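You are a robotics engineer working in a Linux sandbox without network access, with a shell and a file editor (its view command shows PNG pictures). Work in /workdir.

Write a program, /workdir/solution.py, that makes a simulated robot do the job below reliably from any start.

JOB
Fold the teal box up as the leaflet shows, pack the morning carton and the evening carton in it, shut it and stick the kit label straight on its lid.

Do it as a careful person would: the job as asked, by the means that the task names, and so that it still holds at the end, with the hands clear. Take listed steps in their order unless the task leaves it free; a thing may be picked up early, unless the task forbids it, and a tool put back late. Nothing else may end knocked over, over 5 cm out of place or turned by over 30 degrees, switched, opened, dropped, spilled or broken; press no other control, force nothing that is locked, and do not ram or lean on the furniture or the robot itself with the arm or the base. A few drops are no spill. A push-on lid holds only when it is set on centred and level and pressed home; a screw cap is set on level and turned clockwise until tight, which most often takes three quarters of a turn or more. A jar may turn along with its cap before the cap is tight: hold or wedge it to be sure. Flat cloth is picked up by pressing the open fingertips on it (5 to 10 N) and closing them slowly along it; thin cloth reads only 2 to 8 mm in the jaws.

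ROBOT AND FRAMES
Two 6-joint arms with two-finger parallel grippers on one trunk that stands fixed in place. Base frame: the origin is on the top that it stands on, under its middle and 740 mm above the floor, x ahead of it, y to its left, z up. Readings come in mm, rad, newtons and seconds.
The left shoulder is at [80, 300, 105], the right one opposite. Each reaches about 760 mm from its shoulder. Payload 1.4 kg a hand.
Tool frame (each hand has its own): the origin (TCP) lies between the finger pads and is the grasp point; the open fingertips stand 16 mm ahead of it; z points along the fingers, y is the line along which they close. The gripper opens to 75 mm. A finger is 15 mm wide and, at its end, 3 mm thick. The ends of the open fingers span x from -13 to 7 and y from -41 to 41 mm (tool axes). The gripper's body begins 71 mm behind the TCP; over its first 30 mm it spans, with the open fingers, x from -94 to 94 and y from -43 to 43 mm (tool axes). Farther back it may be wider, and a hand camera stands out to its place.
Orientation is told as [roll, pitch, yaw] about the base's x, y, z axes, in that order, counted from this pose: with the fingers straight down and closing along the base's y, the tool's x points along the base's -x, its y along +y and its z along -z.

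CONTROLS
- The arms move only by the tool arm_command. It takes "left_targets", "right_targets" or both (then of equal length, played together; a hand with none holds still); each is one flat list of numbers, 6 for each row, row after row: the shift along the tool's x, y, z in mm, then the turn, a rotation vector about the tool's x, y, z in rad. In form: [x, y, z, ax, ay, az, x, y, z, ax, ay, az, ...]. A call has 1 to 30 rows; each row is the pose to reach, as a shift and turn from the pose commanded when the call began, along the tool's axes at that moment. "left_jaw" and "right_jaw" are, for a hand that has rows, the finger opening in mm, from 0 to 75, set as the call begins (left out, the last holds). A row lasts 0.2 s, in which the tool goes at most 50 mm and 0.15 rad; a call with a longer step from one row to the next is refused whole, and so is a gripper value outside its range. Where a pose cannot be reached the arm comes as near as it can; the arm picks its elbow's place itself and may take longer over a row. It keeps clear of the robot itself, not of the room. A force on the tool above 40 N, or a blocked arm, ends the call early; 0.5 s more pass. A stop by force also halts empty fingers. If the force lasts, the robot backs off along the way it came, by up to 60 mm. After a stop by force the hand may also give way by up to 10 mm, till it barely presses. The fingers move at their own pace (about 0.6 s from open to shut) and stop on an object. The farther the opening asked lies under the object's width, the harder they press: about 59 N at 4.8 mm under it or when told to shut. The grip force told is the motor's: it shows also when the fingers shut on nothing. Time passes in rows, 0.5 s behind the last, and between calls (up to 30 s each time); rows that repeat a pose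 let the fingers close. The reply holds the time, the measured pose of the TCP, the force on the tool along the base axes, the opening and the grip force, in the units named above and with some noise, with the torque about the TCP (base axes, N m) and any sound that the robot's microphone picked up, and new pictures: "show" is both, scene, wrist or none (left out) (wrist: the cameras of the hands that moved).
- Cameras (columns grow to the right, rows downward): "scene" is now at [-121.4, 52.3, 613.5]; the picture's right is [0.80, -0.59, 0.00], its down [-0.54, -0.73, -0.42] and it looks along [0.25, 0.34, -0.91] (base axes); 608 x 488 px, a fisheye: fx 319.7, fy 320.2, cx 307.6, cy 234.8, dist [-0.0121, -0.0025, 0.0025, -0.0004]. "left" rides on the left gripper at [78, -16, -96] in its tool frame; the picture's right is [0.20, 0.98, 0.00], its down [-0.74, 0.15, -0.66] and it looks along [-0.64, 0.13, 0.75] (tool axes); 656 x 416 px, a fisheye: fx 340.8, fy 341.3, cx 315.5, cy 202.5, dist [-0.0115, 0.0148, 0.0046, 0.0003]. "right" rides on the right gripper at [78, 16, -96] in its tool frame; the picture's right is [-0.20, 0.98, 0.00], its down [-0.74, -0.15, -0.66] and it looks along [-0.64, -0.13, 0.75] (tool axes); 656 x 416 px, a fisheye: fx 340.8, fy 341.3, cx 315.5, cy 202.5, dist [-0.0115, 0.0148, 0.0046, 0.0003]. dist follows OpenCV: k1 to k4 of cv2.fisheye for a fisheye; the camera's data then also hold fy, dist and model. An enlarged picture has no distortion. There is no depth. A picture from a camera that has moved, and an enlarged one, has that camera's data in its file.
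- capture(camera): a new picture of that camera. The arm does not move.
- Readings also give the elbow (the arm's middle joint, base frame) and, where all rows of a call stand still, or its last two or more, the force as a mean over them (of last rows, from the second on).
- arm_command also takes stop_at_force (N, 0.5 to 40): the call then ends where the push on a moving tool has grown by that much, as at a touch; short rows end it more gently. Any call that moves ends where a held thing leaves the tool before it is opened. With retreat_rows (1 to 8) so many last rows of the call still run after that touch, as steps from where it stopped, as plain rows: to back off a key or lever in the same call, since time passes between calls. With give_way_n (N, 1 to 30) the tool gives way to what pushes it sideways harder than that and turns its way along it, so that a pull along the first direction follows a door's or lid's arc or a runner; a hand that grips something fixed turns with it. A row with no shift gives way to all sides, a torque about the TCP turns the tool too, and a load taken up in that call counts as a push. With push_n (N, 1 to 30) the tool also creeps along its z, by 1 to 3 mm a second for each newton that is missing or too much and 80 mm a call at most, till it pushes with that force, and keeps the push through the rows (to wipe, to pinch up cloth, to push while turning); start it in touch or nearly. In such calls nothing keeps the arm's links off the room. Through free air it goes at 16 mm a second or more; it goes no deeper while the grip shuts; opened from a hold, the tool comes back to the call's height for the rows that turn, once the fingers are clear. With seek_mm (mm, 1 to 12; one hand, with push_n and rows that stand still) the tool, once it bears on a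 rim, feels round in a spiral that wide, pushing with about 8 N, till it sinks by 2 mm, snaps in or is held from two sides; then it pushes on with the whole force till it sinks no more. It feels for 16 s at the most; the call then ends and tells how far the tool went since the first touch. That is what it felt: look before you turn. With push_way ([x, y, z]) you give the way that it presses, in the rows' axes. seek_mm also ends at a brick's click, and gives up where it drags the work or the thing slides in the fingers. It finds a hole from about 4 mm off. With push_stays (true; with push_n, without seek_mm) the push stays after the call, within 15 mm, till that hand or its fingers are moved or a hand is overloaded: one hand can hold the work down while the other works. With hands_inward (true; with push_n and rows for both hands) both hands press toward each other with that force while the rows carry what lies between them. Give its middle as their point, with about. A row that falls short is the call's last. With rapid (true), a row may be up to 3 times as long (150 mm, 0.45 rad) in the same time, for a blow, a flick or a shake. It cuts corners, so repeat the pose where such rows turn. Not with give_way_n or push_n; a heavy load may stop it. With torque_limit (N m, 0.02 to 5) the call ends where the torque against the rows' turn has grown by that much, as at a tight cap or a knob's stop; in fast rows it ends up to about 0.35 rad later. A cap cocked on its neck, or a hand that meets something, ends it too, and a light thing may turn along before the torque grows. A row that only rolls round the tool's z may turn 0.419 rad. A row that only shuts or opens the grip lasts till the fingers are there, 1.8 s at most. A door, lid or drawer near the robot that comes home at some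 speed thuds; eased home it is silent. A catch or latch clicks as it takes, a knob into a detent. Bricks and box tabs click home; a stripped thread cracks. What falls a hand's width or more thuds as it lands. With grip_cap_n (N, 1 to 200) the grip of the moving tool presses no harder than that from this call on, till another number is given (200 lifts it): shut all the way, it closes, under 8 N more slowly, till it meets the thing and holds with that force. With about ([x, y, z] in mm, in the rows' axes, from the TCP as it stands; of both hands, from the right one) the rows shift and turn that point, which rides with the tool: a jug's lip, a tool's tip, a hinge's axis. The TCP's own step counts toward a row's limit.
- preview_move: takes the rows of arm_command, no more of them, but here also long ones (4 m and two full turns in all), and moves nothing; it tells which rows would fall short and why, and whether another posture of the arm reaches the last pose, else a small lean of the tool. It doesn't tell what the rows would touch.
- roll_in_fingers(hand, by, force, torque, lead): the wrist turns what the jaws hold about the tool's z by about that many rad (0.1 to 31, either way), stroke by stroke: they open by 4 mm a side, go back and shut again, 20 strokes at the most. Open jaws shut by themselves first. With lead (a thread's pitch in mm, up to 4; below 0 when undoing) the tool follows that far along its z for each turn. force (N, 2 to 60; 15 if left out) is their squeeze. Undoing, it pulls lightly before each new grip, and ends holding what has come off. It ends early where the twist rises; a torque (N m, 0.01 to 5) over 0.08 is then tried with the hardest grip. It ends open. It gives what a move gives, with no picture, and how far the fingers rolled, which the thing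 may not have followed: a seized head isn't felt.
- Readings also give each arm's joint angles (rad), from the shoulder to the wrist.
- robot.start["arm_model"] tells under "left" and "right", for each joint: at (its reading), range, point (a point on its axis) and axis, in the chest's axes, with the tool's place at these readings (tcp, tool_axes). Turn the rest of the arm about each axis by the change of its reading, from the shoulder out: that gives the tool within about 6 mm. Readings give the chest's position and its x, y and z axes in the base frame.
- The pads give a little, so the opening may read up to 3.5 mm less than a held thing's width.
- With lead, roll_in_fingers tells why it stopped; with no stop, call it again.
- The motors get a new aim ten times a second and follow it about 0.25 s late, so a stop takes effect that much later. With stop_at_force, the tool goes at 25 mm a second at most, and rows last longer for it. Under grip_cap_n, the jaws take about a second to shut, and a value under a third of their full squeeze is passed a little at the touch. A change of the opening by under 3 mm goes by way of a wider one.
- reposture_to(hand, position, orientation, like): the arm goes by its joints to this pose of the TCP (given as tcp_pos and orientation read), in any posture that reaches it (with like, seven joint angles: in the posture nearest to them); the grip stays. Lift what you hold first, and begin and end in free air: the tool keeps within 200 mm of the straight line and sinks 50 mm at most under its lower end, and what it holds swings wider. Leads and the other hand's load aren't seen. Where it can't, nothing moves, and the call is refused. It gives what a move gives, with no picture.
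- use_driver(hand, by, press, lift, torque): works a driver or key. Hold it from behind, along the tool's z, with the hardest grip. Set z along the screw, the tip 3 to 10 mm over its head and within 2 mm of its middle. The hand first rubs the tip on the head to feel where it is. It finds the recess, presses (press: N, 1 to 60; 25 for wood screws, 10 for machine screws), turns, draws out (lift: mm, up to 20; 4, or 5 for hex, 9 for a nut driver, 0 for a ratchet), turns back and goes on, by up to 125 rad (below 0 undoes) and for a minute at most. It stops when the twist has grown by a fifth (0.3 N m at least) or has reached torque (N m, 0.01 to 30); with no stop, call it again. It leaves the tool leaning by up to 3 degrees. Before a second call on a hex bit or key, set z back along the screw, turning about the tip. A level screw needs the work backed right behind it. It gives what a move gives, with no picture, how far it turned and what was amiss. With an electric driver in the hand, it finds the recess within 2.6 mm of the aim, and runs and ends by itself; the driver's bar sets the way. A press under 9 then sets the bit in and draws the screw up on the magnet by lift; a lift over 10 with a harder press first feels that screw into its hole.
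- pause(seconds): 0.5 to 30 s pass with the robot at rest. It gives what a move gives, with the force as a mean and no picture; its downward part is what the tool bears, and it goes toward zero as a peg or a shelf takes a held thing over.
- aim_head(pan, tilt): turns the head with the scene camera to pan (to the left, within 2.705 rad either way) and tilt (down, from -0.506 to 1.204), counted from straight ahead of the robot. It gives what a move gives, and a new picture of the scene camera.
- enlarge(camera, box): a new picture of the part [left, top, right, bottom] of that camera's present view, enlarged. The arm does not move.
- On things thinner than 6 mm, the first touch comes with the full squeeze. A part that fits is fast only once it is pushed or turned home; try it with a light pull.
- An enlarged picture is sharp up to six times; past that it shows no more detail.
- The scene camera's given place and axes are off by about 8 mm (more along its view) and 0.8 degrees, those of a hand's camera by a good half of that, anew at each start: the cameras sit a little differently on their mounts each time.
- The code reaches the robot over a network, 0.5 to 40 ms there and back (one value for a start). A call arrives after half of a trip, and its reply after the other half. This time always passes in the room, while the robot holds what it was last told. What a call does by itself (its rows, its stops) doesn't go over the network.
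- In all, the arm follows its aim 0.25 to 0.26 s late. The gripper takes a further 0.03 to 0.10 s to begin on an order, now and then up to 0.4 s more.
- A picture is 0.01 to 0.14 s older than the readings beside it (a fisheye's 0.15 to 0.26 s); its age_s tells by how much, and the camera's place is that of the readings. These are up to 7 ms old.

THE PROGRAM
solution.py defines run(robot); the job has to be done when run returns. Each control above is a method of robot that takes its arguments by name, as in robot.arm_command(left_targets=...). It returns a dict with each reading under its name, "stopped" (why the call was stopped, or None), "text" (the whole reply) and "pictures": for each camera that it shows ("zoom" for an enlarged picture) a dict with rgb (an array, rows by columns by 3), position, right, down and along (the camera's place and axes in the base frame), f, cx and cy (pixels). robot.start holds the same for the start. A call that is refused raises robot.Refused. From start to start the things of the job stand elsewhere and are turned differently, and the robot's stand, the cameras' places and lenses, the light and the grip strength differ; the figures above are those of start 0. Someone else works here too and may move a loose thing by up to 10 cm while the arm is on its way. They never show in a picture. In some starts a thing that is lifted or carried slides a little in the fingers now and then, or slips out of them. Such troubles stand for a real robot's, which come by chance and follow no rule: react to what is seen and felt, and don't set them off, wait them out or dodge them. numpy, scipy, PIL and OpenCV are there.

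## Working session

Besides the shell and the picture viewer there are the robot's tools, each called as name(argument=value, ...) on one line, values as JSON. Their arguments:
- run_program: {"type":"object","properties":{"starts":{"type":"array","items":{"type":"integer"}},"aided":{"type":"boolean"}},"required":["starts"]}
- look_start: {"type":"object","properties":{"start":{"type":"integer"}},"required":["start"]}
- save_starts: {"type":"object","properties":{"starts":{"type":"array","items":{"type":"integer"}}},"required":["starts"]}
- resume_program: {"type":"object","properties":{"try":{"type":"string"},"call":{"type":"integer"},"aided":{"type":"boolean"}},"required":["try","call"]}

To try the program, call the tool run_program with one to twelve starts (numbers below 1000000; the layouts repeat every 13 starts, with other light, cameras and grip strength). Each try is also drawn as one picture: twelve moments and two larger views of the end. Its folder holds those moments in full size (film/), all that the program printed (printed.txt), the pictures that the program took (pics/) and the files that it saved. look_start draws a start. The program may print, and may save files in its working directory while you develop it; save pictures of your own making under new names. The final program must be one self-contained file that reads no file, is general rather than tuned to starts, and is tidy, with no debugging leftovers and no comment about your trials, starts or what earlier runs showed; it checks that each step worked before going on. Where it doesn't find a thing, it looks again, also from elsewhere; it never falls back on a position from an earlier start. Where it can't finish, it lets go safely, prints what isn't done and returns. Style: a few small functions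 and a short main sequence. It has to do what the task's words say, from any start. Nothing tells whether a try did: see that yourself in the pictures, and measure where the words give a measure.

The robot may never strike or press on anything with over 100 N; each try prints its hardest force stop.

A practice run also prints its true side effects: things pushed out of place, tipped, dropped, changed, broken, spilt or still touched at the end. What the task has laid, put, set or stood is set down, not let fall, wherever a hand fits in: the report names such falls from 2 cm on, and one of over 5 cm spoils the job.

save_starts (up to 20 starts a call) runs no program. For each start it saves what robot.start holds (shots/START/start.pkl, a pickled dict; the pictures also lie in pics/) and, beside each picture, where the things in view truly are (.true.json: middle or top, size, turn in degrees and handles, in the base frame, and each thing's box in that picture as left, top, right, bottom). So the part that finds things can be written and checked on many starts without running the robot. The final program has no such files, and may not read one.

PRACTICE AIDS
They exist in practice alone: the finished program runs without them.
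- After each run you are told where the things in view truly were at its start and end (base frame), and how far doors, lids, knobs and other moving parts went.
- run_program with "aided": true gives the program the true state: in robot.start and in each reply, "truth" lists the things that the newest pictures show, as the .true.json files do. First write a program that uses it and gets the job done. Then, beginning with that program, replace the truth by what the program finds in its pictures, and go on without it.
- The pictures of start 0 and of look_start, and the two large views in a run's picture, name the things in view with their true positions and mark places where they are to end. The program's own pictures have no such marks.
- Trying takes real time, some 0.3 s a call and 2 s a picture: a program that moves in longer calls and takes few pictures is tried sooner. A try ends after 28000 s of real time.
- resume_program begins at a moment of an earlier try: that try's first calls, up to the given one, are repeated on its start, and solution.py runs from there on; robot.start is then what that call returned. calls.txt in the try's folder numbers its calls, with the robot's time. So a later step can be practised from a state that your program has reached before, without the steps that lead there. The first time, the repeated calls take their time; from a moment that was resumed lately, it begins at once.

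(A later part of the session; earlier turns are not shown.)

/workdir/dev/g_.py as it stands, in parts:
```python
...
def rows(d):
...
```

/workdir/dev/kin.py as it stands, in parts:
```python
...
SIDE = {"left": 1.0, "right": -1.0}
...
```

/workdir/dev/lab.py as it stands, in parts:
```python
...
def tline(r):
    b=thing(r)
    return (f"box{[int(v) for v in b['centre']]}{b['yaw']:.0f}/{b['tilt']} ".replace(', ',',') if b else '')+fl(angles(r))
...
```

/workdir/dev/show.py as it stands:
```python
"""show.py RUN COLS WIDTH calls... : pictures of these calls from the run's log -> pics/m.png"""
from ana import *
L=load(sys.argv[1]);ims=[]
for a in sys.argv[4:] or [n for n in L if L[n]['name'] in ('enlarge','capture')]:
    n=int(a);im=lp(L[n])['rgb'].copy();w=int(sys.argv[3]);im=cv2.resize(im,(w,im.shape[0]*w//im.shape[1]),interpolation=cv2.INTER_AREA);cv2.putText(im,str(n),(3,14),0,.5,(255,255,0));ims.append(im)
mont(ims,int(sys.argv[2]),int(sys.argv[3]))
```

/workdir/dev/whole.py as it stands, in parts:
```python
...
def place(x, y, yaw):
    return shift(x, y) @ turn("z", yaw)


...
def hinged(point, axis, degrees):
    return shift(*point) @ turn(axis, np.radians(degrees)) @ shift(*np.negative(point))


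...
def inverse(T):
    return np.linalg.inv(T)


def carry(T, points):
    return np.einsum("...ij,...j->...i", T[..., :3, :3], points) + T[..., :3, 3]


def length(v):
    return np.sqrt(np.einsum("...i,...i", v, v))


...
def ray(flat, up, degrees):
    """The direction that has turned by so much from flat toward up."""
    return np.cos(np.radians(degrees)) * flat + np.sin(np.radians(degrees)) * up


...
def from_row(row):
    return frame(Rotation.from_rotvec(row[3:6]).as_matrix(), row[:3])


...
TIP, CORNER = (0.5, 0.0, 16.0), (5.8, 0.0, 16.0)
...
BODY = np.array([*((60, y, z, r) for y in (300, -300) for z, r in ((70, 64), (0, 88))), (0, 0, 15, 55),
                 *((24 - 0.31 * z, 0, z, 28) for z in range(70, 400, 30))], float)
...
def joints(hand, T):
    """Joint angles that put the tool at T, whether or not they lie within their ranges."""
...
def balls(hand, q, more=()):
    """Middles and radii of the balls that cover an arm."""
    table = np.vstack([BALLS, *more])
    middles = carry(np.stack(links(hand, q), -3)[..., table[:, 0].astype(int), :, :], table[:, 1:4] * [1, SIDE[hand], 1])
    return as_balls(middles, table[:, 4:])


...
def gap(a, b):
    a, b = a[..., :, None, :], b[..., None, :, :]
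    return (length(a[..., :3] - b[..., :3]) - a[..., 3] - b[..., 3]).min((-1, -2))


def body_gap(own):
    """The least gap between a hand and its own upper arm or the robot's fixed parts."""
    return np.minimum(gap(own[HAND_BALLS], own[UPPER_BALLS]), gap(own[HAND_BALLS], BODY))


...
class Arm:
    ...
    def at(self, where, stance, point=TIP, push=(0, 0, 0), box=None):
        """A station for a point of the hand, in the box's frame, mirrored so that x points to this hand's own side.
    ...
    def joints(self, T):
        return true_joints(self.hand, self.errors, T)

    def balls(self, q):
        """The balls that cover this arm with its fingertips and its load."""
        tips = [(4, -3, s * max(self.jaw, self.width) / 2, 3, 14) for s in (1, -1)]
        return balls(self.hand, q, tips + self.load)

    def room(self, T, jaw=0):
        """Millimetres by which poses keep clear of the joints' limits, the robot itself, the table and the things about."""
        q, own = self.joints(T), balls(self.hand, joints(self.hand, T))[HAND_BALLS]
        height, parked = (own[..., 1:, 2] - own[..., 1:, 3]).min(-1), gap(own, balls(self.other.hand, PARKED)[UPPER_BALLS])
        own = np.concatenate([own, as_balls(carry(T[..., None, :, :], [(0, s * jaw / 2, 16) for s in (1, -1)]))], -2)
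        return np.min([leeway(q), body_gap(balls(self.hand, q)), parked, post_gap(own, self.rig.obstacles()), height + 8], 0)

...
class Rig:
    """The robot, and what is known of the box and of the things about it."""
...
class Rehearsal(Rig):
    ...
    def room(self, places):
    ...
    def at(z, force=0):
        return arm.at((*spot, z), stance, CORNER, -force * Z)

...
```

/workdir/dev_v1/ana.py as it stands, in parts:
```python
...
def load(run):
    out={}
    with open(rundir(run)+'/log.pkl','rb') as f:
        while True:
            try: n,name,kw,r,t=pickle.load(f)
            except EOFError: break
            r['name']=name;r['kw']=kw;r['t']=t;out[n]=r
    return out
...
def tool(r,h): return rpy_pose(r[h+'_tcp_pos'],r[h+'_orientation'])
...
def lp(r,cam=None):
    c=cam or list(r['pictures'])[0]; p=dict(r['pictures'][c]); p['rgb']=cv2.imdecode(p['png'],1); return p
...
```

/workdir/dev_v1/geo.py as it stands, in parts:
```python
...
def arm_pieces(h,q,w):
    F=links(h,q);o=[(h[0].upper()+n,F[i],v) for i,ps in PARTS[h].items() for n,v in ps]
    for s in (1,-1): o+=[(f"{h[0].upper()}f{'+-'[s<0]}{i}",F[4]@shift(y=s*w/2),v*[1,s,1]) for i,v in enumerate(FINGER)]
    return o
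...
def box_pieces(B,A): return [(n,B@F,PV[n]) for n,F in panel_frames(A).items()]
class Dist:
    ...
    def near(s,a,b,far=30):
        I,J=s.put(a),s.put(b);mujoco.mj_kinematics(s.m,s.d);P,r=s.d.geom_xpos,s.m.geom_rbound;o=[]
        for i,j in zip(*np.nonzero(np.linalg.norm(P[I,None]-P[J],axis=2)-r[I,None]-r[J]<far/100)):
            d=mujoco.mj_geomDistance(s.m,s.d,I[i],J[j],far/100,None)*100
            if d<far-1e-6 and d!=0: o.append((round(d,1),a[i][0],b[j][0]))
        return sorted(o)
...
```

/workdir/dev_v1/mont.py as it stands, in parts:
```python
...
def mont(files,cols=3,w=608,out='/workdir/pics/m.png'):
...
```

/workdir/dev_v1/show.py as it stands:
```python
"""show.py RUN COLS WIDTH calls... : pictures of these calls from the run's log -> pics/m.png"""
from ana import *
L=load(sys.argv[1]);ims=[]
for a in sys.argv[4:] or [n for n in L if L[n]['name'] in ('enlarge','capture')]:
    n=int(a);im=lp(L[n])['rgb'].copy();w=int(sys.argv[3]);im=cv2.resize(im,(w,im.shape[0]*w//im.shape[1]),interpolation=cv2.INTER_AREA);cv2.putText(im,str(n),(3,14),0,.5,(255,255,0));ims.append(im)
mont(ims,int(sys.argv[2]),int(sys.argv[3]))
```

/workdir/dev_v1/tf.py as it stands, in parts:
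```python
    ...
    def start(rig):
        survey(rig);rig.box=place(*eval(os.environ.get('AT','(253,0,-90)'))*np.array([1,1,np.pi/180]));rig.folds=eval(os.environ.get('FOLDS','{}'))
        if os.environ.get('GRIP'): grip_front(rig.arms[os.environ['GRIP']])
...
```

View /workdir/pics/m.png

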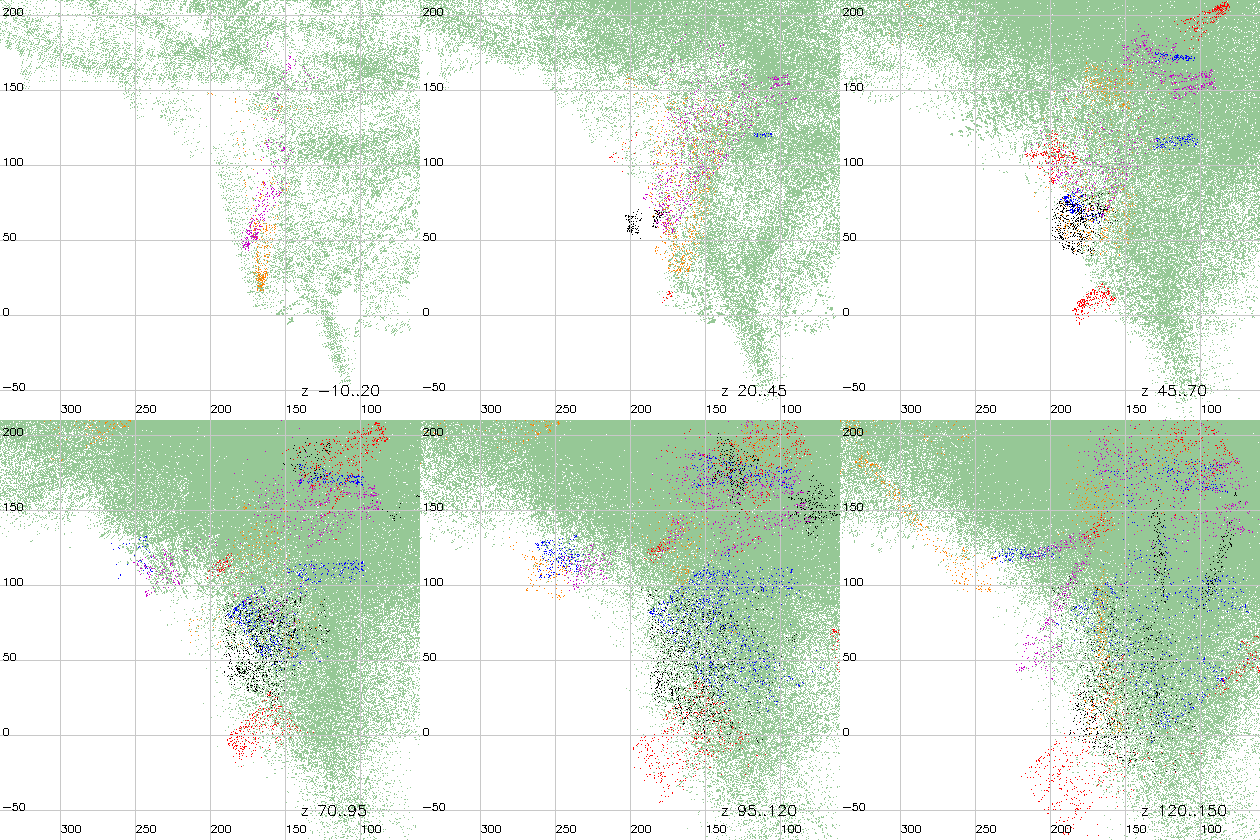

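```bash
cd /workdir/dev; cat > i_.py <<'E'
from ana import *
from lab import *
np.set_printoptions(precision=2)
for run,n,h in (('74_5',108,'left'),('74_5',151,'left'),('74_7',71,'right'),('74_11',246,'left')):
    L=load(run);r=L[n];p=next(L[k] for k in range(n-1,0,-1) if 'left_force' in L[k]);q=joints(h,tool(r,h));b=balls(h,q)
    print(run,n,'q',q,'from',joints(h,tool(p,h)),tool(p,h)[:3,3],'body',body_gap(b).round(),'tip',carry(tool(r,h),TIP).round(),'cam',b[4,:3].round(),'rows',len(r['kw'][h+'_targets'])//6,tline(p),'->',tline(r));print('   ',r['stopped'][90:],[k for k in r if k not in p])
    print('   ',[carry(tool(p,h)@from_row(x),TIP).round().tolist() for x in np.reshape(r['kw'][h+'_targets'],(-1,6))[:9]])
E
python3 i_.py; cd ../runs; sed -n '/=== call 93/,/poor fit 0.00/p' 074_start1/out.txt | cut -c1-200; head -30 074_start2/out.txt | cut -c1-100;  sed -n '/=== call 226/,/poor fit 0.00/p' 074_start11/out.txt | cut -c1-200
```

```text
74_5 108 q [ 1.45 -0.2   2.49  0.95  0.94 -0.95] from [ 1.45 -0.28  2.38  1.11  0.96 -0.96] [ 13.5 144.9  59.4] body 17.0 tip [ -1. 148.  10.] cam [111. 215.  80.] rows 30 box[206,195,2]146/0  -> box[206,195,2]146/0 
     are from after the stop); the commanded pose is now the measured one ['stops so far', 'stopped in row 7 (left hand)']
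    [[4.0, 146.0, 37.0], [4.0, 146.0, 29.0], [4.0, 146.0, 21.0], [4.0, 146.0, 13.0], [5.0, 146.0, 4.0], [11.0, 136.0, 8.0], [16.0, 130.0, 8.0], [25.0, 114.0, 7.0], [30.0, 108.0, 7.0]]
=== call 93 t=105 real=234 fold_walls
[93] goal [ 217.4 -131.9  -90. ] 15 now -419  
[96] pushed 26 [258.  -92.9 165.4] r:(-179.5 -157.3 -8.7) e(3.2 -8.1 -0.5) F(-0.2 -0.0 -0.1) w0.4  box[242,-77,2]163/0 
[99] located q0.98 B(243.1 -73.5 163.6) err(1.3 0.9 0.6)  
[99] goal [ 217.4 -131.9  -90. ] 15 now -169  
TROUBLE a pose was out of reach ['lay_out', 'push_blank', 'move']
[101] then l:(-46.9 -467.7 214.4) e(0.0 0.0 0.0) F(-0.0 0.0 0.0) w74.8 r:(193.0 126.4 4.5) e(0.0 0.0 0.0) F(0.0 0.0 0.0) w0.4  box[220,-136,2]-163/0  <101:right hand out of reach, approached as far as
[104] poor fit 0.16  
[106] located q0.99 B(221.2 -132.8 -162.7) err(1.3 -0.5 0.3) B-0 B0/-0 F-0/0 
[106] goal [ 207.4 -133.6  -88.5] 15 now -107  
[109] pushed 26 [ 244.6 -125.6 -121.1] r:(-128.7 222.8 -6.4) e(-5.9 -2.4 0.7) F(-0.2 -0.1 -0.1) w0.4  box[249,-118,6]-123/4 
[112] located q0.99 B(250.7 -115.0 -122.6) err(1.4 -0.2 0.4)  
[112] goal [ 207.4 -133.6  -88.5] 15 now -97  
[115] pushed 21 [ 196.3 -125.9  -88.6] l:(150.2 -96.5 4.0) e(3.8 9.4 2.2) F(-2.1 -2.0 1.2) w0.2  box[487,-10,-534]-115/106  <115:heard: thud>
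[118] poor fit 0.00  
[6] search blank 80.80 [ 237.1 -303.8   83. ]  
[7] search morning 50.29 [194. 160. -60.]  
[8] search evening 0.30 [ 702.  696. -150.]  
[9] search label 90.91 [188.  148.5 117. ]  
[13] search morning 50.29 [194. 160. -60.]  
[14] search evening 90.81 [ 175.4 -641.5   30. ]  
[18] search morning 40.29 [194. 160. -60.]  
[22] search morning 50.30 [214. 152. -60.]  
[26] search morning 50.30 [214. 152. -60.]  
[30] search morning 50.30 [214. 152. -60.]  
[34] search morning 40.29 [194. 140. -60.]  
[38] search morning 40.29 [194. 140. -60.]  
[42] search morning 40.29 [194. 140. -60.]  
TROUBLE not to be seen: morning ['survey', 'search']
[45] then l:(-331.8 383.0 207.2) e(-0.6 -0.7 -1.5) F(0.2 -0.0 0.6) w74.8 r:(331.6 -384.0 206.1) e(0.
[47] search blank 80.79 [ 237.1 -303.8   83. ]  
[48] search morning 50.29 [194. 160. -60.]  
[49] search evening 0.29 [ 698.  688. -150.]  
[50] search label 90.89 [188.6 148.4 117. ]  
[54] search morning 50.29 [194. 160. -60.]  
[55] search evening 90.81 [ 175.4 -641.5   30. ]  
[59] search morning 40.29 [194. 160. -60.]  
[63] search morning 50.30 [214. 152. -60.]  
[67] search morning 50.30 [214. 152. -60.]  
[71] search morning 50.30 [214. 152. -60.]  
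[75] search morning 40.29 [194. 140. -60.]  
[79] search morning 40.29 [194. 140. -60.]  
[83] search morning 40.29 [194. 140. -60.]  
TROUBLE not to be seen: morning ['survey', 'search']
[86] then l:(-328.5 386.1 207.0) e(2.8 2.3 -1.7) F(-0.3 -0.5 0.3) w74.8 r:(331.2 -384.9 205.7) e(-0.
=== call 226 t=497 real=763 fold_ears_right
[226] >> fold_back_ear right -70  
[226] better right 14 [157.1 -20.8 -84. ]  
[227] slid [157.1 -20.8 -84. ] l:(60.2 -46.9 40.1) e(-4.2 2.9 5.2) F(-0.8 -0.5 -9.2) w2.9  box[173,-18,2]-85/0 B74 F89
[228] located q0.88 B(163.3 -17.2 -84.5) err(0.6 0.5 -0.2) B74/74 
[231] follow 43.0 [-2.2 -0.1  1.9] r:(117.3 43.9 35.0) e(2.0 0.3 -2.5) F(-0.2 -1.1 1.4) w0.4  box[172,-19,3]-86/1 F90 rBE22
[232] follow 101.0 [-3.  -0.6  2.1] r:(90.1 27.6 39.8) e(5.6 0.9 -4.3) F(-1.5 -0.4 1.0) w0.4  box[175,-16,3]-83/1 B88 F90 rBE84 rO-2 rW61
[233] follow 158.0 [ 5.7 -2.2 -7. ] r:(50.3 44.1 44.6) e(-1.0 3.8 2.5) F(-2.9 3.0 -3.9) w0.4  box[175,-16,2]-84/0 B72 F89 rBE151 rW51
TROUBLE a pose was out of reach ['fold_back_ear', 'fold_ear', 'fold_flap', 'leave', 'move']
[235] then l:(61.4 -55.1 36.6) e(0.0 0.0 0.0) F(-0.0 0.0 0.0) w2.9 r:(71.4 29.1 43.0) e(0.0 0.0 0.0) F(0.0 0.0 0.0) w0.4  box[175,-16,2]-84/0 B70 F89 rBE118 rW51 <235:right hand out of reach, approach
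[236] while letting go: a pose was out of reach   <236:right hand out of reach, approached as far as the arm can: row 4 (row 4: the arm would meet the robot's body; >
[237] while letting go: it found no way there; nothing moved  
[238] while letting go: it found no way there; nothing moved  
[239] while letting go: it found no way there; nothing moved  
[240] located q0.76 B(164.8 -14.8 -83.4) err(0.2 0.1 -0.1) B70/70 rFE91/89 rBE88/107 
=== call 241 t=523 real=834 fold_side_left
[241] >> fold_front_ear left -7  
[241] better left 14 [178.8 -29.3 -78.5]  
[242] slid [178.8 -29.3 -78.5] l:(75.5 -62.6 32.7) e(15.5 -6.8 -3.9) F(-3.2 0.8 -10.4) w2.9  box[177,-24,2]-82/0 B70 F91 rBE114 rW51
[243] located q0.74 B(167.5 -22.9 -81.6) err(0.4 0.7 -0.3) B71/70 
TROUBLE stopped in row 2 (left hand): the force on the tool passed its limit at 40 N (the readings are from after the stop); the commanded pose is now the measured one ['fold_ears', 'fold_front_ear', 
[246] then l:(80.9 -53.8 7.1) e(0.0 0.0 0.0) F(-0.0 0.0 0.0) w31.8 r:(381.7 111.4 208.1) e(0.0 0.0 0.0) F(0.0 0.0 0.0) w0.4  box[187,-22,2]-84/0 B69 F61 <246:stopped in row 2 (left hand): the force on
[249] poor fit 0.00  Traceback (most recent call last):
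  File "/workdir/dev/i_.py", line 6, in <module>
    print(run,n,'q',q,'from',joints(h,tool(p,h)),tool(p,h)[:3,3],'body',body_gap(b).round(),'tip',carry(tool(r,h),TIP).round(),'cam',b[4,:3].round(),'rows',len(r['kw'][h+'_targets'])//6,tline(p),'->',tline(r));print('   ',r['stopped'][90:],[k for k in r if k not in p])
                                                                                                                                                                ~~~~~~~^^^^^^^^^^^^^^
KeyError: 'left_targets'
```

```bash
cd /workdir/dev; cat > i_.py <<'E'
from ana import *
from lab import *
from geo import *
D=Dist()
np.set_printoptions(precision=2)
for run,n,h in (('74_5',151,'right'),('74_7',71,'right')):
    L=load(run);r=L[n];p=next(L[k] for k in range(n-1,0,-1) if 'left_force' in L[k]);q=joints(h,tool(r,h));b=balls(h,q);o='left'
    print(run,n,'q',q,'from',joints(h,tool(p,h)),tool(p,h)[:3,3],'body',body_gap(b).round(),'tip',carry(tool(r,h),TIP).round(),'cam',b[4,:3].round(),'rows',len(r['kw'][h+'_targets'])//6,tline(p),'->',tline(r),p['left_tcp_pos'],p['left_force']);print('   ',[k for k in r if k not in p])
    for x in np.reshape(r['kw'][h+'_targets'],(-1,6))[2:9]:
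        T=tool(p,h)@from_row(x);q=joints(h,T);b=balls(h,q);print(carry(T,TIP).round(),q,b[4,:3].round(),body_gap(b).round(),gap(b,BODY[4:]).round(),D.near(arm_pieces(h,q,0),arm_pieces(o,joints(o,tool(p,o)),0),60)[:1])
E
python3 i_.py; grep -h borders ../runs/074_start{0,1,3,12}/out.txt | cut -c1-130; sed -n '/=== call 143/,/=== call 176/p' ../runs/074_start5/out.txt | cut -c1-170;  python3 show.py 74_2 3 420 5 12 25
```

```text
74_5 151 q [ 1.18 -0.04  1.85  0.75  1.86 -0.09] from [ 1.   -0.01  1.83  0.72  1.61 -0.23] [273.3   3.5 144.1] body 154.0 tip [251.  12. 138.] cam [160. -94. 189.] rows 5 box[206,128,2]-102/0 B67 lid9 rW5 -> box[190,136,2]-111/0 B68 lid5 rW2 [199.8, 169.1, 17.5] [1.8, 1.6, 17.3]
    ['the left forearm leant on something, up to 4 N', 'stopped in row 5 (left hand)']
[246.  21. 132.] [ 1.12 -0.03  1.85  0.73  1.7  -0.13] [169. -93. 187.] 158.0 166.0 []
[233.  24. 132.] [ 1.17 -0.04  1.85  0.74  1.72 -0.09] [156. -90. 186.] 154.0 154.0 []
[221.  27. 131.] [ 1.21 -0.04  1.86  0.74  1.74 -0.06] [144. -88. 185.] 143.0 143.0 []
74_7 71 q [1.2  0.2  2.06 0.37 1.33 1.23] from [ 1.14 -0.19  2.14  0.84  1.29  0.5 ] [109.2 -34.1 102.9] body 41.0 tip [126. 107.  35.] cam [ 51.  51. 150.] rows 7 box[190,196,2]79/0  -> box[190,197,2]79/0  [327.4, 382.5, 225.0] [-0.2, -0.7, -0.7]
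    ["right joints allow a turn about the tool's z of", 'stops so far', 'stopped in row 7 (right hand)']
[118.  41.  65.] [ 1.18 -0.    2.1   0.6   1.32  0.85] [ 45. -34. 170.] 33.0 33.0 []
[120.  62.  56.] [1.19 0.06 2.09 0.53 1.33 0.96] [ 46.  -7. 164.] 25.0 25.0 []
[123.  83.  46.] [1.2  0.12 2.08 0.45 1.33 1.07] [ 47.  19. 157.] 25.0 25.0 []
[125. 103.  37.] [1.21 0.19 2.07 0.37 1.34 1.19] [ 49.  44. 149.] 35.0 35.0 []
[128. 123.  27.] [1.22 0.25 2.06 0.3  1.34 1.3 ] [ 52.  69. 142.] 51.0 51.0 []
[16] borders [356 360 360 360 360 360 360 360 360 360 360 360 360 360 360 360 360 360 360 360 360] walls 0  
[98] borders [364 364 364 364 364 364 364 364 364 364 364 364 364 364 364 364 364 364 364 364 364] walls 0  
[16] borders [308 308 312 312 312 312 312 312 312 304 304 304 300 312 312 312 312 312 300 300 296] walls 0  
[91] borders [320 320 320 320 320 320 320 320 320 316 316 316 316 316 316 316 316 316 316 316 312] walls 0  
[16] borders [332 328 328 328 328 328 328 328 324 324 324 324 324 324 324 324 324 324 324 320 320] walls 0  
[98] borders [320 320 320 320 320 320 320 320 316 316 320 316 316 316 316 316 316 316 316 316 316] walls 0  
[16] borders [316 316 316 316 316 316 316 316 316 316 316 316 320 320 320 320 320 320 320 320 320] walls 0  
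[98] borders [300 300 300 300 300 300 300 304 304 304 300 304 304 304 304 304 304 304 304 304 304] walls 0  
=== call 143 t=250 real=451 fold_walls
[143] >> bend_back right 15  
[148] follow 32.0 [-6.8  4.9  4.4] r:(98.2 174.1 56.9) e(5.5 -5.2 -7.2) F(-0.3 -1.4 0.5) w0.0  box[206,128,2]-102/0 B29 lid6 rW3
[149] follow 54.0 [-5.3 -6.4  2.4] r:(98.3 147.7 101.2) e(12.5 1.9 -7.8) F(-1.5 -1.7 0.5) w0.0  box[206,128,2]-102/0 B44 lid9 rW5
[150] follow 76.0 [-2.2 -7.5 -1. ] r:(97.8 97.7 132.2) e(17.3 8.6 -2.6) F(-2.6 -2.2 -0.4) w0.0  box[206,128,2]-102/0 B67 lid9 rW5
TROUBLE stopped in row 5 (left hand): the force on the tool passed its limit at 40 N (the readings are from after the stop); the commanded pose is now the measured one ['
[151] then l:(24.9 -20.5 6.3) e(0.0 0.0 0.0) F(-0.0 0.0 0.0) w0.1 r:(100.8 67.3 140.1) e(0.0 0.0 0.0) F(0.0 0.0 0.0) w0.0  box[190,136,2]-111/0 B68 lid5 rW2 <151:the left
[158] located q0.85 B(194.1 132.2 -112.8) err(0.3 -6.3 -0.1) B29/30 B-30 F0/0 
[158] >> bend_back right 13  
[163] follow 46.0 [-4.1  2.3  2.9] r:(96.8 154.1 86.5) e(4.1 -2.4 -3.5) F(-0.7 -0.9 -0.8) w0.0  box[186,138,2]-112/0 B45 lid2
[164] follow 63.0 [-2.7 -4.3  1. ] r:(96.0 124.8 114.3) e(7.5 2.1 -3.8) F(-0.6 -1.4 0.6) w0.0  box[186,138,2]-112/0 B59 lid4
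[165] follow 81.0 [-0.4 -4.7 -1.3] r:(95.1 83.1 132.4) e(9.3 6.3 -0.2) F(-0.8 -1.9 0.6) w0.0  box[186,138,2]-112/0 B76 lid7 rW4
[166] follow 98.0 [ -8.7 -25.9  -7.3] r:(100.9 67.2 135.5) e(15.5 36.1 3.0) F(-0.7 -7.1 1.2) w0.0  box[180,143,2]-117/0 B77 lid6 rW11 tuck-4 <166:the left forearm leant o
[173] poor fit 0.60   <167:the left forearm leant on something, up to 4 N>
[175] located q0.60 B(184.8 137.9 -118.2) err(-0.4 -0.6 0.6) B67/39 
=== call 176 t=334 real=540 fold_walls
```

View /workdir/pics/m.png

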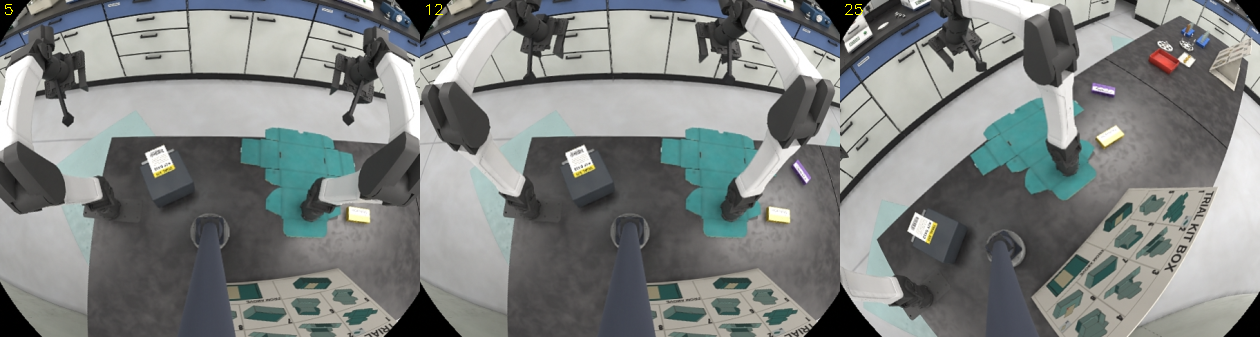

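```bash
cd /workdir/dev; cat > h_.py <<'E'
from ana import *
C=pickle.load(open('/tmp/rows.pkl','rb'));A=[x for v in C.values() for x in v]
o={}
for h in SIDE:
    X=[x for x in A if x[0]==h];Q=np.array([x[1] for x in X]);b=balls(h,Q)
    D=length(b[:,:14,None,:3]-BODY[4:,:3])-b[:,:14,None,3]-BODY[4:,3]
    for x,d,bb in zip(X,D,b):
        if d.min()<27:
            i,j=np.unravel_index(d.argmin(),d.shape);k=(x[3][-11:],x[4]);o[k]=min(o.get(k,(99,)),(int(d.min()),int(i),int(j),bb[i,:3].astype(int).tolist()))
for k,v in sorted(o.items(),key=lambda kv:kv[1])[:16]: print(k,v)
L=load('74_2');im=lp(L[12])['rgb'];print(im.shape);s=im.shape[1]/420
print(im[int(208*s):int(223*s):2,int(350*s):int(371*s):6].reshape(-1,6,3).tolist() if 0 else '')
c=im[int(200*s):int(230*s),int(340*s):int(380*s)];ims=[cv2.resize(c,(400,300),interpolation=cv2.INTER_NEAREST)]
for r in c[10:34:3,24]: print(r,end=' ')
L=load('74_0')
for n in (7,): ims.append(cv2.resize(lp(L[n])['rgb'],(400,300)))
mont(ims,2,400)
E
python3 h_.py; sed -n 1,110p see.py
```

```text
('/060_start3', 142) (1, 11, 8, [-3, 20, 309])
('074_start11', 131) (7, 8, 0, [67, 40, 64])
('/060_start3', 130) (8, 8, 0, [4, 71, 74])
('074_start11', 142) (8, 8, 0, [67, 34, 68])
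('/074_start5', 178) (9, 4, 3, [6, 50, 126])
('/074_start5', 179) (9, 4, 3, [6, 50, 126])
('/074_start5', 180) (9, 4, 3, [6, 50, 126])
('/060_start3', 123) (9, 11, 8, [4, 25, 307])
('/060_start3', 141) (9, 11, 9, [-1, 13, 337])
('/060_start3', 136) (10, 0, 0, [4, 87, 42])
('/068_start4', 126) (10, 4, 0, [50, 43, 65])
('/068_start4', 134) (10, 4, 0, [51, 38, 67])
('/074_start4', 132) (12, 0, 0, [46, -72, 52])
('/074_start1', 101) (12, 0, 0, [79, -47, 29])
('/060_start4', 83) (13, 12, 7, [22, -16, 274])
('/068_start1', 108) (14, 0, 0, [56, -76, 27])
(488, 608, 3)

[160 156 142] [255 255 243] [229 227 226] [254 255 255] [255 255 232] [255 255 196] [255 255 196] [190 176 101] from box import *

# ---- Pictures ----

TEAL, YELLOW, PURPLE, WHITE = range(4)


def patch(left, right, low, high):
    return [(left, low), (right, low), (right, high), (left, high)]


# What the things look like from above: coloured polygons, of which the later ones cover the earlier.
PATTERNS = {
    "blank": [(TEAL, corners) for *_, corners in PANELS.values()],
    "morning": [(YELLOW, patch(-46, 46, -22.5, 22.5)), (WHITE, patch(-43, 43, -2, 19.5))],
    "evening": [(PURPLE, patch(-46, 46, -22.5, 22.5)), (WHITE, patch(-43, 43, -2, 19.5))],
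    "label": [(WHITE, patch(-30, 30, -42.5, 42.5)), (YELLOW, patch(-30, 30, 29, 42.5))],
}
TIP_MARKS = np.array([[5.7, 38.3, 15.0], [5.7, -38.3, 15.0]])


class View:
    """A picture with its lens and its camera's pose, and the balls that may stand in the way."""

    def __init__(self, picture, error=SAME, screens=np.zeros((0, 4))):
        self.lens, self.rgb, self.screens = picture, picture["rgb"], screens
        axes = np.transpose([picture["right"], picture["down"], picture["along"]])
        self.pose = frame(Rotation.from_matrix(axes).as_matrix(), picture["position"]) @ error
        self.red, self.green, self.blue = cv2.split(cv2.GaussianBlur(self.rgb.astype(np.float32), (0, 0), 0.7))
        self.teal = np.minimum(self.green, self.blue + 10) - self.red

    @cached_property
    def colours(self):
        """How surely each pixel is teal, yellow, purple and white."""
        r, g, b = self.red, self.green, self.blue
        top, low = np.maximum(np.maximum(r, g), b) + 15, np.minimum(np.minimum(r, g), b)
        tints = [self.teal / top / 0.5, (np.minimum(r, g) - b) / top / 0.7, np.minimum(2.5 * (r - g), b - g) / top / 0.3]
        tints = np.clip(3 * np.dstack(tints) - 1, 0, 1)
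        return np.dstack([tints, np.clip(3 * low / np.percentile(low, 99.7) - 1.2, 0, 1) * (1 - tints.max(2))]).astype(np.float32)

    def pixels(self, points, pose=None):
        d = carry(inverse(self.pose if pose is None else pose), points)
        if self.lens.get("model") == "fisheye":
            aside = np.maximum(length(d[..., :2]), 1e-9)
            angle = np.arctan2(aside, d[..., 2])
            scale = angle * np.polyval([*self.lens["dist"][::-1], 1], angle**2) / aside
        else:
            scale = 1 / np.maximum(d[..., 2], 1e-6)
        focus = [self.lens["f"], self.lens.get("fy", self.lens["f"])]
        return d[..., :2] * scale[..., None] * focus + [self.lens["cx"], self.lens["cy"]]

    def plan(self, image, plane, xs, ys):
        """The image as it lies in the xy plane of a frame, rows along ys."""
        uv = self.pixels(carry(plane, np.stack(np.meshgrid(xs, ys, [0]), -1)[:, :, 0])).astype(np.float32)
        return cv2.remap(image, uv[..., 0], uv[..., 1], cv2.INTER_LINEAR)

    def screened(self, points):
        rays, middles = points - self.pose[:3, 3], self.screens[:, :3] - self.pose[:3, 3]
        along = unit(rays) @ middles.T
        return ((length(middles) ** 2 - along**2 < self.screens[:, 3] ** 2) & (along < length(rays)[..., None] + 20)).any(-1)


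def outline(name):
    return np.array([(x, y, 0.0) for _, corners in PATTERNS[name] for x, y in corners])


def sample(image, uv, outside=np.nan):
    return map_coordinates(image, [uv[..., 1], uv[..., 0]], order=1, cval=outside)


def match(view, name, guess, span, angles, cell):
    """How well a thing's pattern fits, 1 at best, and where: in the plane of a guess and within a span of it."""
    used = sorted({colour for colour, _ in PATTERNS[name]})
    n, m = int((length(outline(name)).max() + 15) / cell), int(span / cell)
    steps = np.arange(-n - m, n + m + 1) * cell
    seen, found = view.plan(np.ascontiguousarray(view.colours[..., used]), guess, steps, steps), []
    for turned in turn("z", np.radians(angles)):
        filled = np.zeros((2 * n + 1, 2 * n + 1, len(used)), np.float32)
        for colour, corners in PATTERNS[name]:
            corners = 16 * (corners @ turned[:2, :2].T / cell + n)
            cv2.fillConvexPoly(filled, corners.astype(np.int32), [float(colour == c) for c in used], shift=4)
        filled = filled.squeeze()
        rim = cv2.GaussianBlur(filled, (0, 0), 0.7) - cv2.GaussianBlur(filled, (0, 0), 5)
        _, score, _, (i, j) = cv2.minMaxLoc(cv2.matchTemplate(seen, rim / (rim * filled).sum(), cv2.TM_CCORR))
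        found.append((score, guess @ shift((i - m) * cell, (j - m) * cell) @ turned))
    return best(found)


def cover(view, camera, folds, shrink=1):
    """The pixels that the box covers for a camera given in its frame."""
    covered = np.zeros(np.array(view.red.shape) // shrink, np.float32)
    for face in (0, CARD):
        uv = view.pixels(folded(folds, RIM_PANEL[RIM_CORNER], RIM_POINT[RIM_CORNER] + face * Z), camera)
        uv = (16 * np.clip(uv + 0.5, -9999, 9999) / shrink - 8).astype(np.int32)
        for corners in np.split(uv, np.flatnonzero(np.diff(RIM_PANEL[RIM_CORNER])) + 1):
            cv2.fillConvexPoly(covered, corners, 1, shift=4)
    return covered


def visible_edges(view, camera, folds):
    """The rim points on the box's outline and on its pale cut edges: panel, point, pixel, way outward, whether cut."""
    unfold = inverse(np.array(list(panel_frames(folds).values())))
    eyes, outward = carry(unfold, camera[:3, 3]), np.cross(RIM_WAY, Z)
    facing = (unit(eyes[RIM_PANEL] - RIM_POINT) * outward).sum(1)
    cut = (facing > 0.6) & (panel_at(RIM_POINT + 1.5 * outward) == 255)
    points = RIM_POINT + np.outer(np.where(cut, 0.5, eyes[RIM_PANEL, 2] > 0), CARD * Z)
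    spots = folded(folds, RIM_PANEL, points)
    uv = view.pixels(spots, camera)
    out = unit((view.pixels(folded(folds, RIM_PANEL, points + RIM_WAY), camera) - uv + 1e-9) @ [[0, 1], [-1, 0]])
    covered = cover(view, camera, folds)
```

View /workdir/pics/m.png

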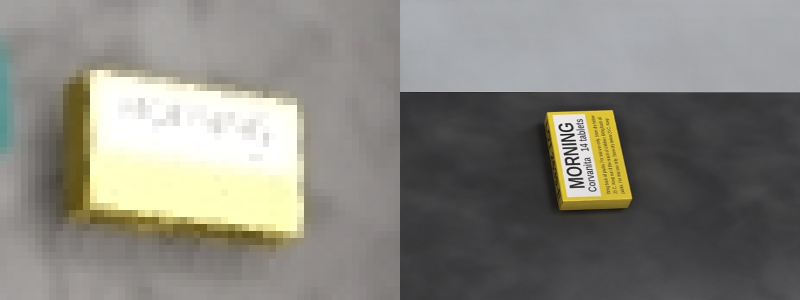

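```bash
cd /workdir/dev
cat > j_.py <<'E'
import sys
from lab import *
from geo import *
import pickle
class R: start=pickle.load(open('/workdir/shots/10/start.pkl','rb'))
rig=Rig(R);rig.box=place(250,0,-np.pi/2);arm=rig.arms['right'];D=Dist()
def hand(T,w=0,h='right'): return arm_pieces(h,joints(h,T),w)
def ear(B,angle,stance,r=34,h=34,off=8,sh=0):
    leaning=hinged((0,51.5,1.5),'x',B-90);way=ray(X,-Y,angle+90)
    return arm.at(carry(leaning,(85,51.5,h)+r*ray(X,-Y,angle)-off*way)+sh,stance)[0]
def near(T,F,skip=(),w=0):
    o=D.near(hand(T,w),[p for p in box_pieces(rig.box,F) if p[0] not in skip],40);return o[0] if o else (40,'','')
if __name__=='__main__':
  for name,f in dict(now=lambda a:(42,np.interp(a,[10,90],[0,30]),np.interp(a,[70,130],[0,80])),old=lambda a:(42,30,np.interp(a,[70,130],[0,80])),
      a=lambda a:(55,np.interp(a,[0,40],[15,30]),np.interp(a,[70,130],[0,80])),b=lambda a:(50,np.interp(a,[0,60],[15,38]),np.interp(a,[80,130],[0,80])),
      c=lambda a:(np.interp(a,[80,130],[52,42]),np.interp(a,[0,60,90,130],[15,40,40,30]),np.interp(a,[80,140],[0,80]))).items():
    print(name)
    for B in (70,80):
        F={'back':B,'front':90,'right front ear':88}
        print('  ',B,' '.join('%d:%.0f%s'%(a,(o:=near(ear(B,a,f(a)),{**F,'back':B+5*(a>20)},['right back ear']))[0],o[2][-4:]) for a in range(0,160,15)))
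E
python3 j_.py; grep -n -A12 '^def ears' ../dev_v1/*.py | cut -c1-200 | head -30; grep -A4 '>> fold_back_ear' ../runs/068_start*/out.txt | grep -E 'follow|TROU' | cut -c13-190
```

```text
now
   70 0:15wing 15:17wing 30:18wing 45:18wing 60:14wing 75:16wing 90:23wing 105:22 ear 120:21 ear 135:20 ear 150:18back
   80 0:15wing 15:16wing 30:16wing 45:15wing 60:14wing 75:6wing 90:8wing 105:9wing 120:13 ear 135:14 ear 150:16 ear
old
   70 0:26uter 15:26uter 30:26wing 45:25wing 60:24wing 75:24wing 90:23wing 105:22 ear 120:21 ear 135:20 ear 150:18back
   80 0:25wing 15:26wing 30:25wing 45:23wing 60:18wing 75:13wing 90:8wing 105:9wing 120:13 ear 135:14 ear 150:16 ear
a
   70 0:27uter 15:27uter 30:30uter 45:32uter 60:30back 75:29back 90:27 ear 105:22 ear 120:18 ear 135:10nner 150:7nner
   80 0:28uter 15:28uter 30:29uter 45:31uter 60:30back 75:24wing 90:19wing 105:13wing 120:11 ear 135:9nner 150:6nner
b
   70 0:27uter 15:27uter 30:31uter 45:32back 60:31back 75:29back 90:25 ear 105:19 ear 120:15 ear 135:12ront 150:8ront
   80 0:28uter 15:28uter 30:29uter 45:30uter 60:30back 75:26 ear 90:18 ear 105:11 ear 120:8 ear 135:6 ear 150:4ront
c
   70 0:27uter 15:27uter 30:30uter 45:32back 60:31back 75:30back 90:24 ear 105:20 ear 120:20 ear 135:21 ear 150:18back
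   80 0:28uter 15:28uter 30:29uter 45:30uter 60:31back 75:26 ear 90:17 ear 105:12 ear 120:12 ear 135:14 ear 150:16 ear
../dev_v1/e4.py:5:def ears2(rig):
../dev_v1/e4.py-6-    worker, holder = rig.arms["left"], rig.arms["right"]
../dev_v1/e4.py-7-    release_front(worker);worker.park();grip_front(holder);locate(rig);rig.folds['back']=65
../dev_v1/e4.py-8-    fold_ear(worker, "front", lambda a: (21, 0, 90))
../dev_v1/e4.py-9-    fold_ear(worker, "back", lambda a: (42, 30, np.interp(a, [70, 130], [0, 80])), 158)
../dev_v1/e4.py-10-def rising(arm,angle, force=0, shifted=(0, 0, 0)):
../dev_v1/e4.py-11-    where = (88.2, -26, 1.5) + 104 * ray(X, Z, angle) + shifted
../dev_v1/e4.py-12-    return arm.at(where, (np.interp(angle, [20, 90], [42, 10]), angle / 3.5, (angle - 96) / 4), TIP, force * ray(X, Z, angle + 90))
../dev_v1/e4.py-13-def raise_side(rig):
../dev_v1/e4.py-14-    arm,holder=rig.arms['right'],rig.arms['left']
../dev_v1/e4.py-15-    holder.park();release_front(arm);arm.park();grip_front(holder);locate(rig)
../dev_v1/e4.py-16-    arm.travel(rising(arm,10, shifted=32 * X + 50 * Z), jaw=1)
../dev_v1/e4.py-17-    holder.move(on_front(holder), on_front(holder, 72), on_front(holder, 72, lifted=55), step=12)
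--
../dev_v1/fold.py:189:def ears(rig):
../dev_v1/fold.py-190-    worker, holder = rig.arms["right"], rig.arms["left"]
../dev_v1/fold.py-191-    worker.park()
../dev_v1/fold.py-192-    grip_front(holder)
../dev_v1/fold.py-193-    locate(rig)
../dev_v1/fold.py-194-    fold_ear(worker, "front", lambda a: (21, 0, 90))
../dev_v1/fold.py-195-    fold_ear(worker, "back", lambda a: (42, 30, np.interp(a, [70, 130], [0, 80])), 158)
start10/out.txt-[187] follow 43.0 [-1.2  2.   2.6] l:(116.5 40.5 34.6) e(1.2 -2.1 -2.7) F(-1.8 -0.3 -0.8) w0.0  box[235,10,2]-95/0 F91 lBE42 lFE87
start10/out.txt-[188] follow 101.0 [ 0.6 -3.4 -3.2] l:(86.9 28.4 45.8) e(1.4 0.7 1.7) F(-3.3 1.6 -2.8) w0.0  box[235,10,2]-95/0 B76 F91 lBE93 lFE87
start10/out.txt-[189] follow 158.0 [-2.2 -3.1 -0.6] l:(58.9 43.5 38.5) e(2.9 4.9 1.2) F(-0.7 -0.1 0.5) w0.0  box[235,10,2]-95/0 B71 F91 lBE149 lFE87
start10/out.txt-TROUBLE the right hand is blocked ['fold_ears', 'fold_back_ear', 'fold_ear', 'fold_flap', 'move']
start10/out.txt-TROUBLE the right hand is blocked ['fold_ears', 'fold_back_ear', 'fold_ear', 'fold_flap', 'move']
```

```bash
cd /workdir/dev; cat > k_.py <<'E'
from j_ import *
I=np.interp
V=dict(now=lambda a:(42,I(a,[10,90],[0,30]),I(a,[70,130],[0,80])),old=lambda a:(42,30,I(a,[70,130],[0,80])),
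 c=lambda a:(I(a,[80,130],[52,42]),I(a,[0,60,90,130],[15,40,40,30]),I(a,[80,140],[0,80])),
 d=lambda a:(I(a,[90,140],[54,42]),I(a,[0,50],[15,33]),I(a,[80,135],[0,80])),
 e=lambda a:(I(a,[90,140],[52,42]),I(a,[0,50],[15,33]),I(a,[60,135],[-20,80])),
 f=lambda a:(I(a,[90,140],[52,42]),I(a,[0,50],[15,33]),I(a,[50,110],[0,80])),
 g=lambda a:(I(a,[90,140],[60,42]),I(a,[0,50],[15,30]),I(a,[90,140],[0,80])))
for name,f in V.items():
    print(name)
    for dB in (0,5):
        o=[]
        for a in range(0,160,15):
            B=I(a,[0,20,70,130],[76,88,86,74]);F={'back':B+dB,'front':90,'right front ear':88}
            n=near(ear(B,a,f(a)),F,['right back ear']);o.append('%d:%.0f%s'%(a,n[0],n[2][-4:]))
        print('  ',dB,*o)
    T=np.array([inverse(rig.box)@ear(85,a,f(a)) for a in range(-15,160,15)])
    print('   room',[[int(arm.room(place(x,y,-np.pi/2)@T).min()) for y in (-60,0,60,120)] for x in (200,230,260)])
E
python3 k_.py
```

```text
now
   0 0:15wing 15:16wing 30:16wing 45:19wing 60:14wing 75:8wing 90:14wing 105:15 ear 120:16 ear 135:18 ear 150:20 ear
   5 0:15wing 15:16wing 30:15wing 45:14wing 60:12wing 75:4wing 90:6wing 105:11wing 120:16 ear 135:18 ear 150:18back
   room [[-3, 40, 42, 40], [13, 42, 42, 42], [33, 42, 42, 42]]
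old
   0 0:25wing 15:26wing 30:25wing 45:24wing 60:20wing 75:15wing 90:14wing 105:15 ear 120:16 ear 135:18 ear 150:20 ear
   5 0:23wing 15:22wing 30:22wing 45:22wing 60:18wing 75:8wing 90:6wing 105:11wing 120:16 ear 135:18 ear 150:18back
   room [[-3, 32, 42, 40], [13, 42, 42, 42], [33, 42, 42, 42]]
c
   0 0:27uter 15:28uter 30:28uter 45:29uter 60:29uter 75:23 ear 90:16 ear 105:13 ear 120:16 ear 135:18 ear 150:20 ear
   5 0:27uter 15:28uter 30:28uter 45:29uter 60:29uter 75:23 ear 90:16 ear 105:13 ear 120:16 ear 135:18 ear 150:18back
   room [[-14, -12, 3, 20], [-4, -4, 14, 38], [7, 9, 28, 38]]
d
   0 0:27uter 15:28uter 30:29uter 45:29uter 60:29uter 75:25 ear 90:18 ear 105:14 ear 120:14 ear 135:16 ear 150:16ront
   5 0:27uter 15:28uter 30:29uter 45:29uter 60:29uter 75:25 ear 90:18 ear 105:14 ear 120:14 ear 135:16 ear 150:16ront
   room [[-7, -5, 7, 31], [10, 6, 21, 31], [26, 23, 31, 31]]
e
   0 0:29uter 15:29uter 30:30uter 45:32uter 60:31uter 75:25 ear 90:18 ear 105:14 ear 120:14 ear 135:16 ear 150:16ront
   5 0:29uter 15:29uter 30:30uter 45:31back 60:31back 75:25 ear 90:17wing 105:14 ear 120:14 ear 135:16 ear 150:16ront
   room [[-7, -9, 2, 30], [10, 3, 16, 32], [29, 21, 32, 32]]
f
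   0 0:27uter 15:28uter 30:29uter 45:29uter 60:25wing 75:25 ear 90:19 ear 105:15 ear 120:14 ear 135:16 ear 150:16ront
   5 0:27uter 15:28uter 30:29uter 45:29uter 60:20wing 75:16wing 90:17wing 105:15 ear 120:14 ear 135:16 ear 150:16ront
   room [[-22, 6, 17, 25], [-3, 18, 25, 25], [20, 25, 25, 25]]
g
   0 0:27uter 15:28uter 30:29uter 45:29nner 60:29nner 75:26 ear 90:20 ear 105:16 ear 120:16 ear 135:18 ear 150:20 ear
   5 0:27uter 15:28uter 30:29uter 45:29nner 60:29nner 75:26 ear 90:20 ear 105:15wing 120:15wing 135:18 ear 150:18back
   room [[-5, -16, -3, 24], [7, -1, 12, 33], [24, 17, 30, 33]]
```

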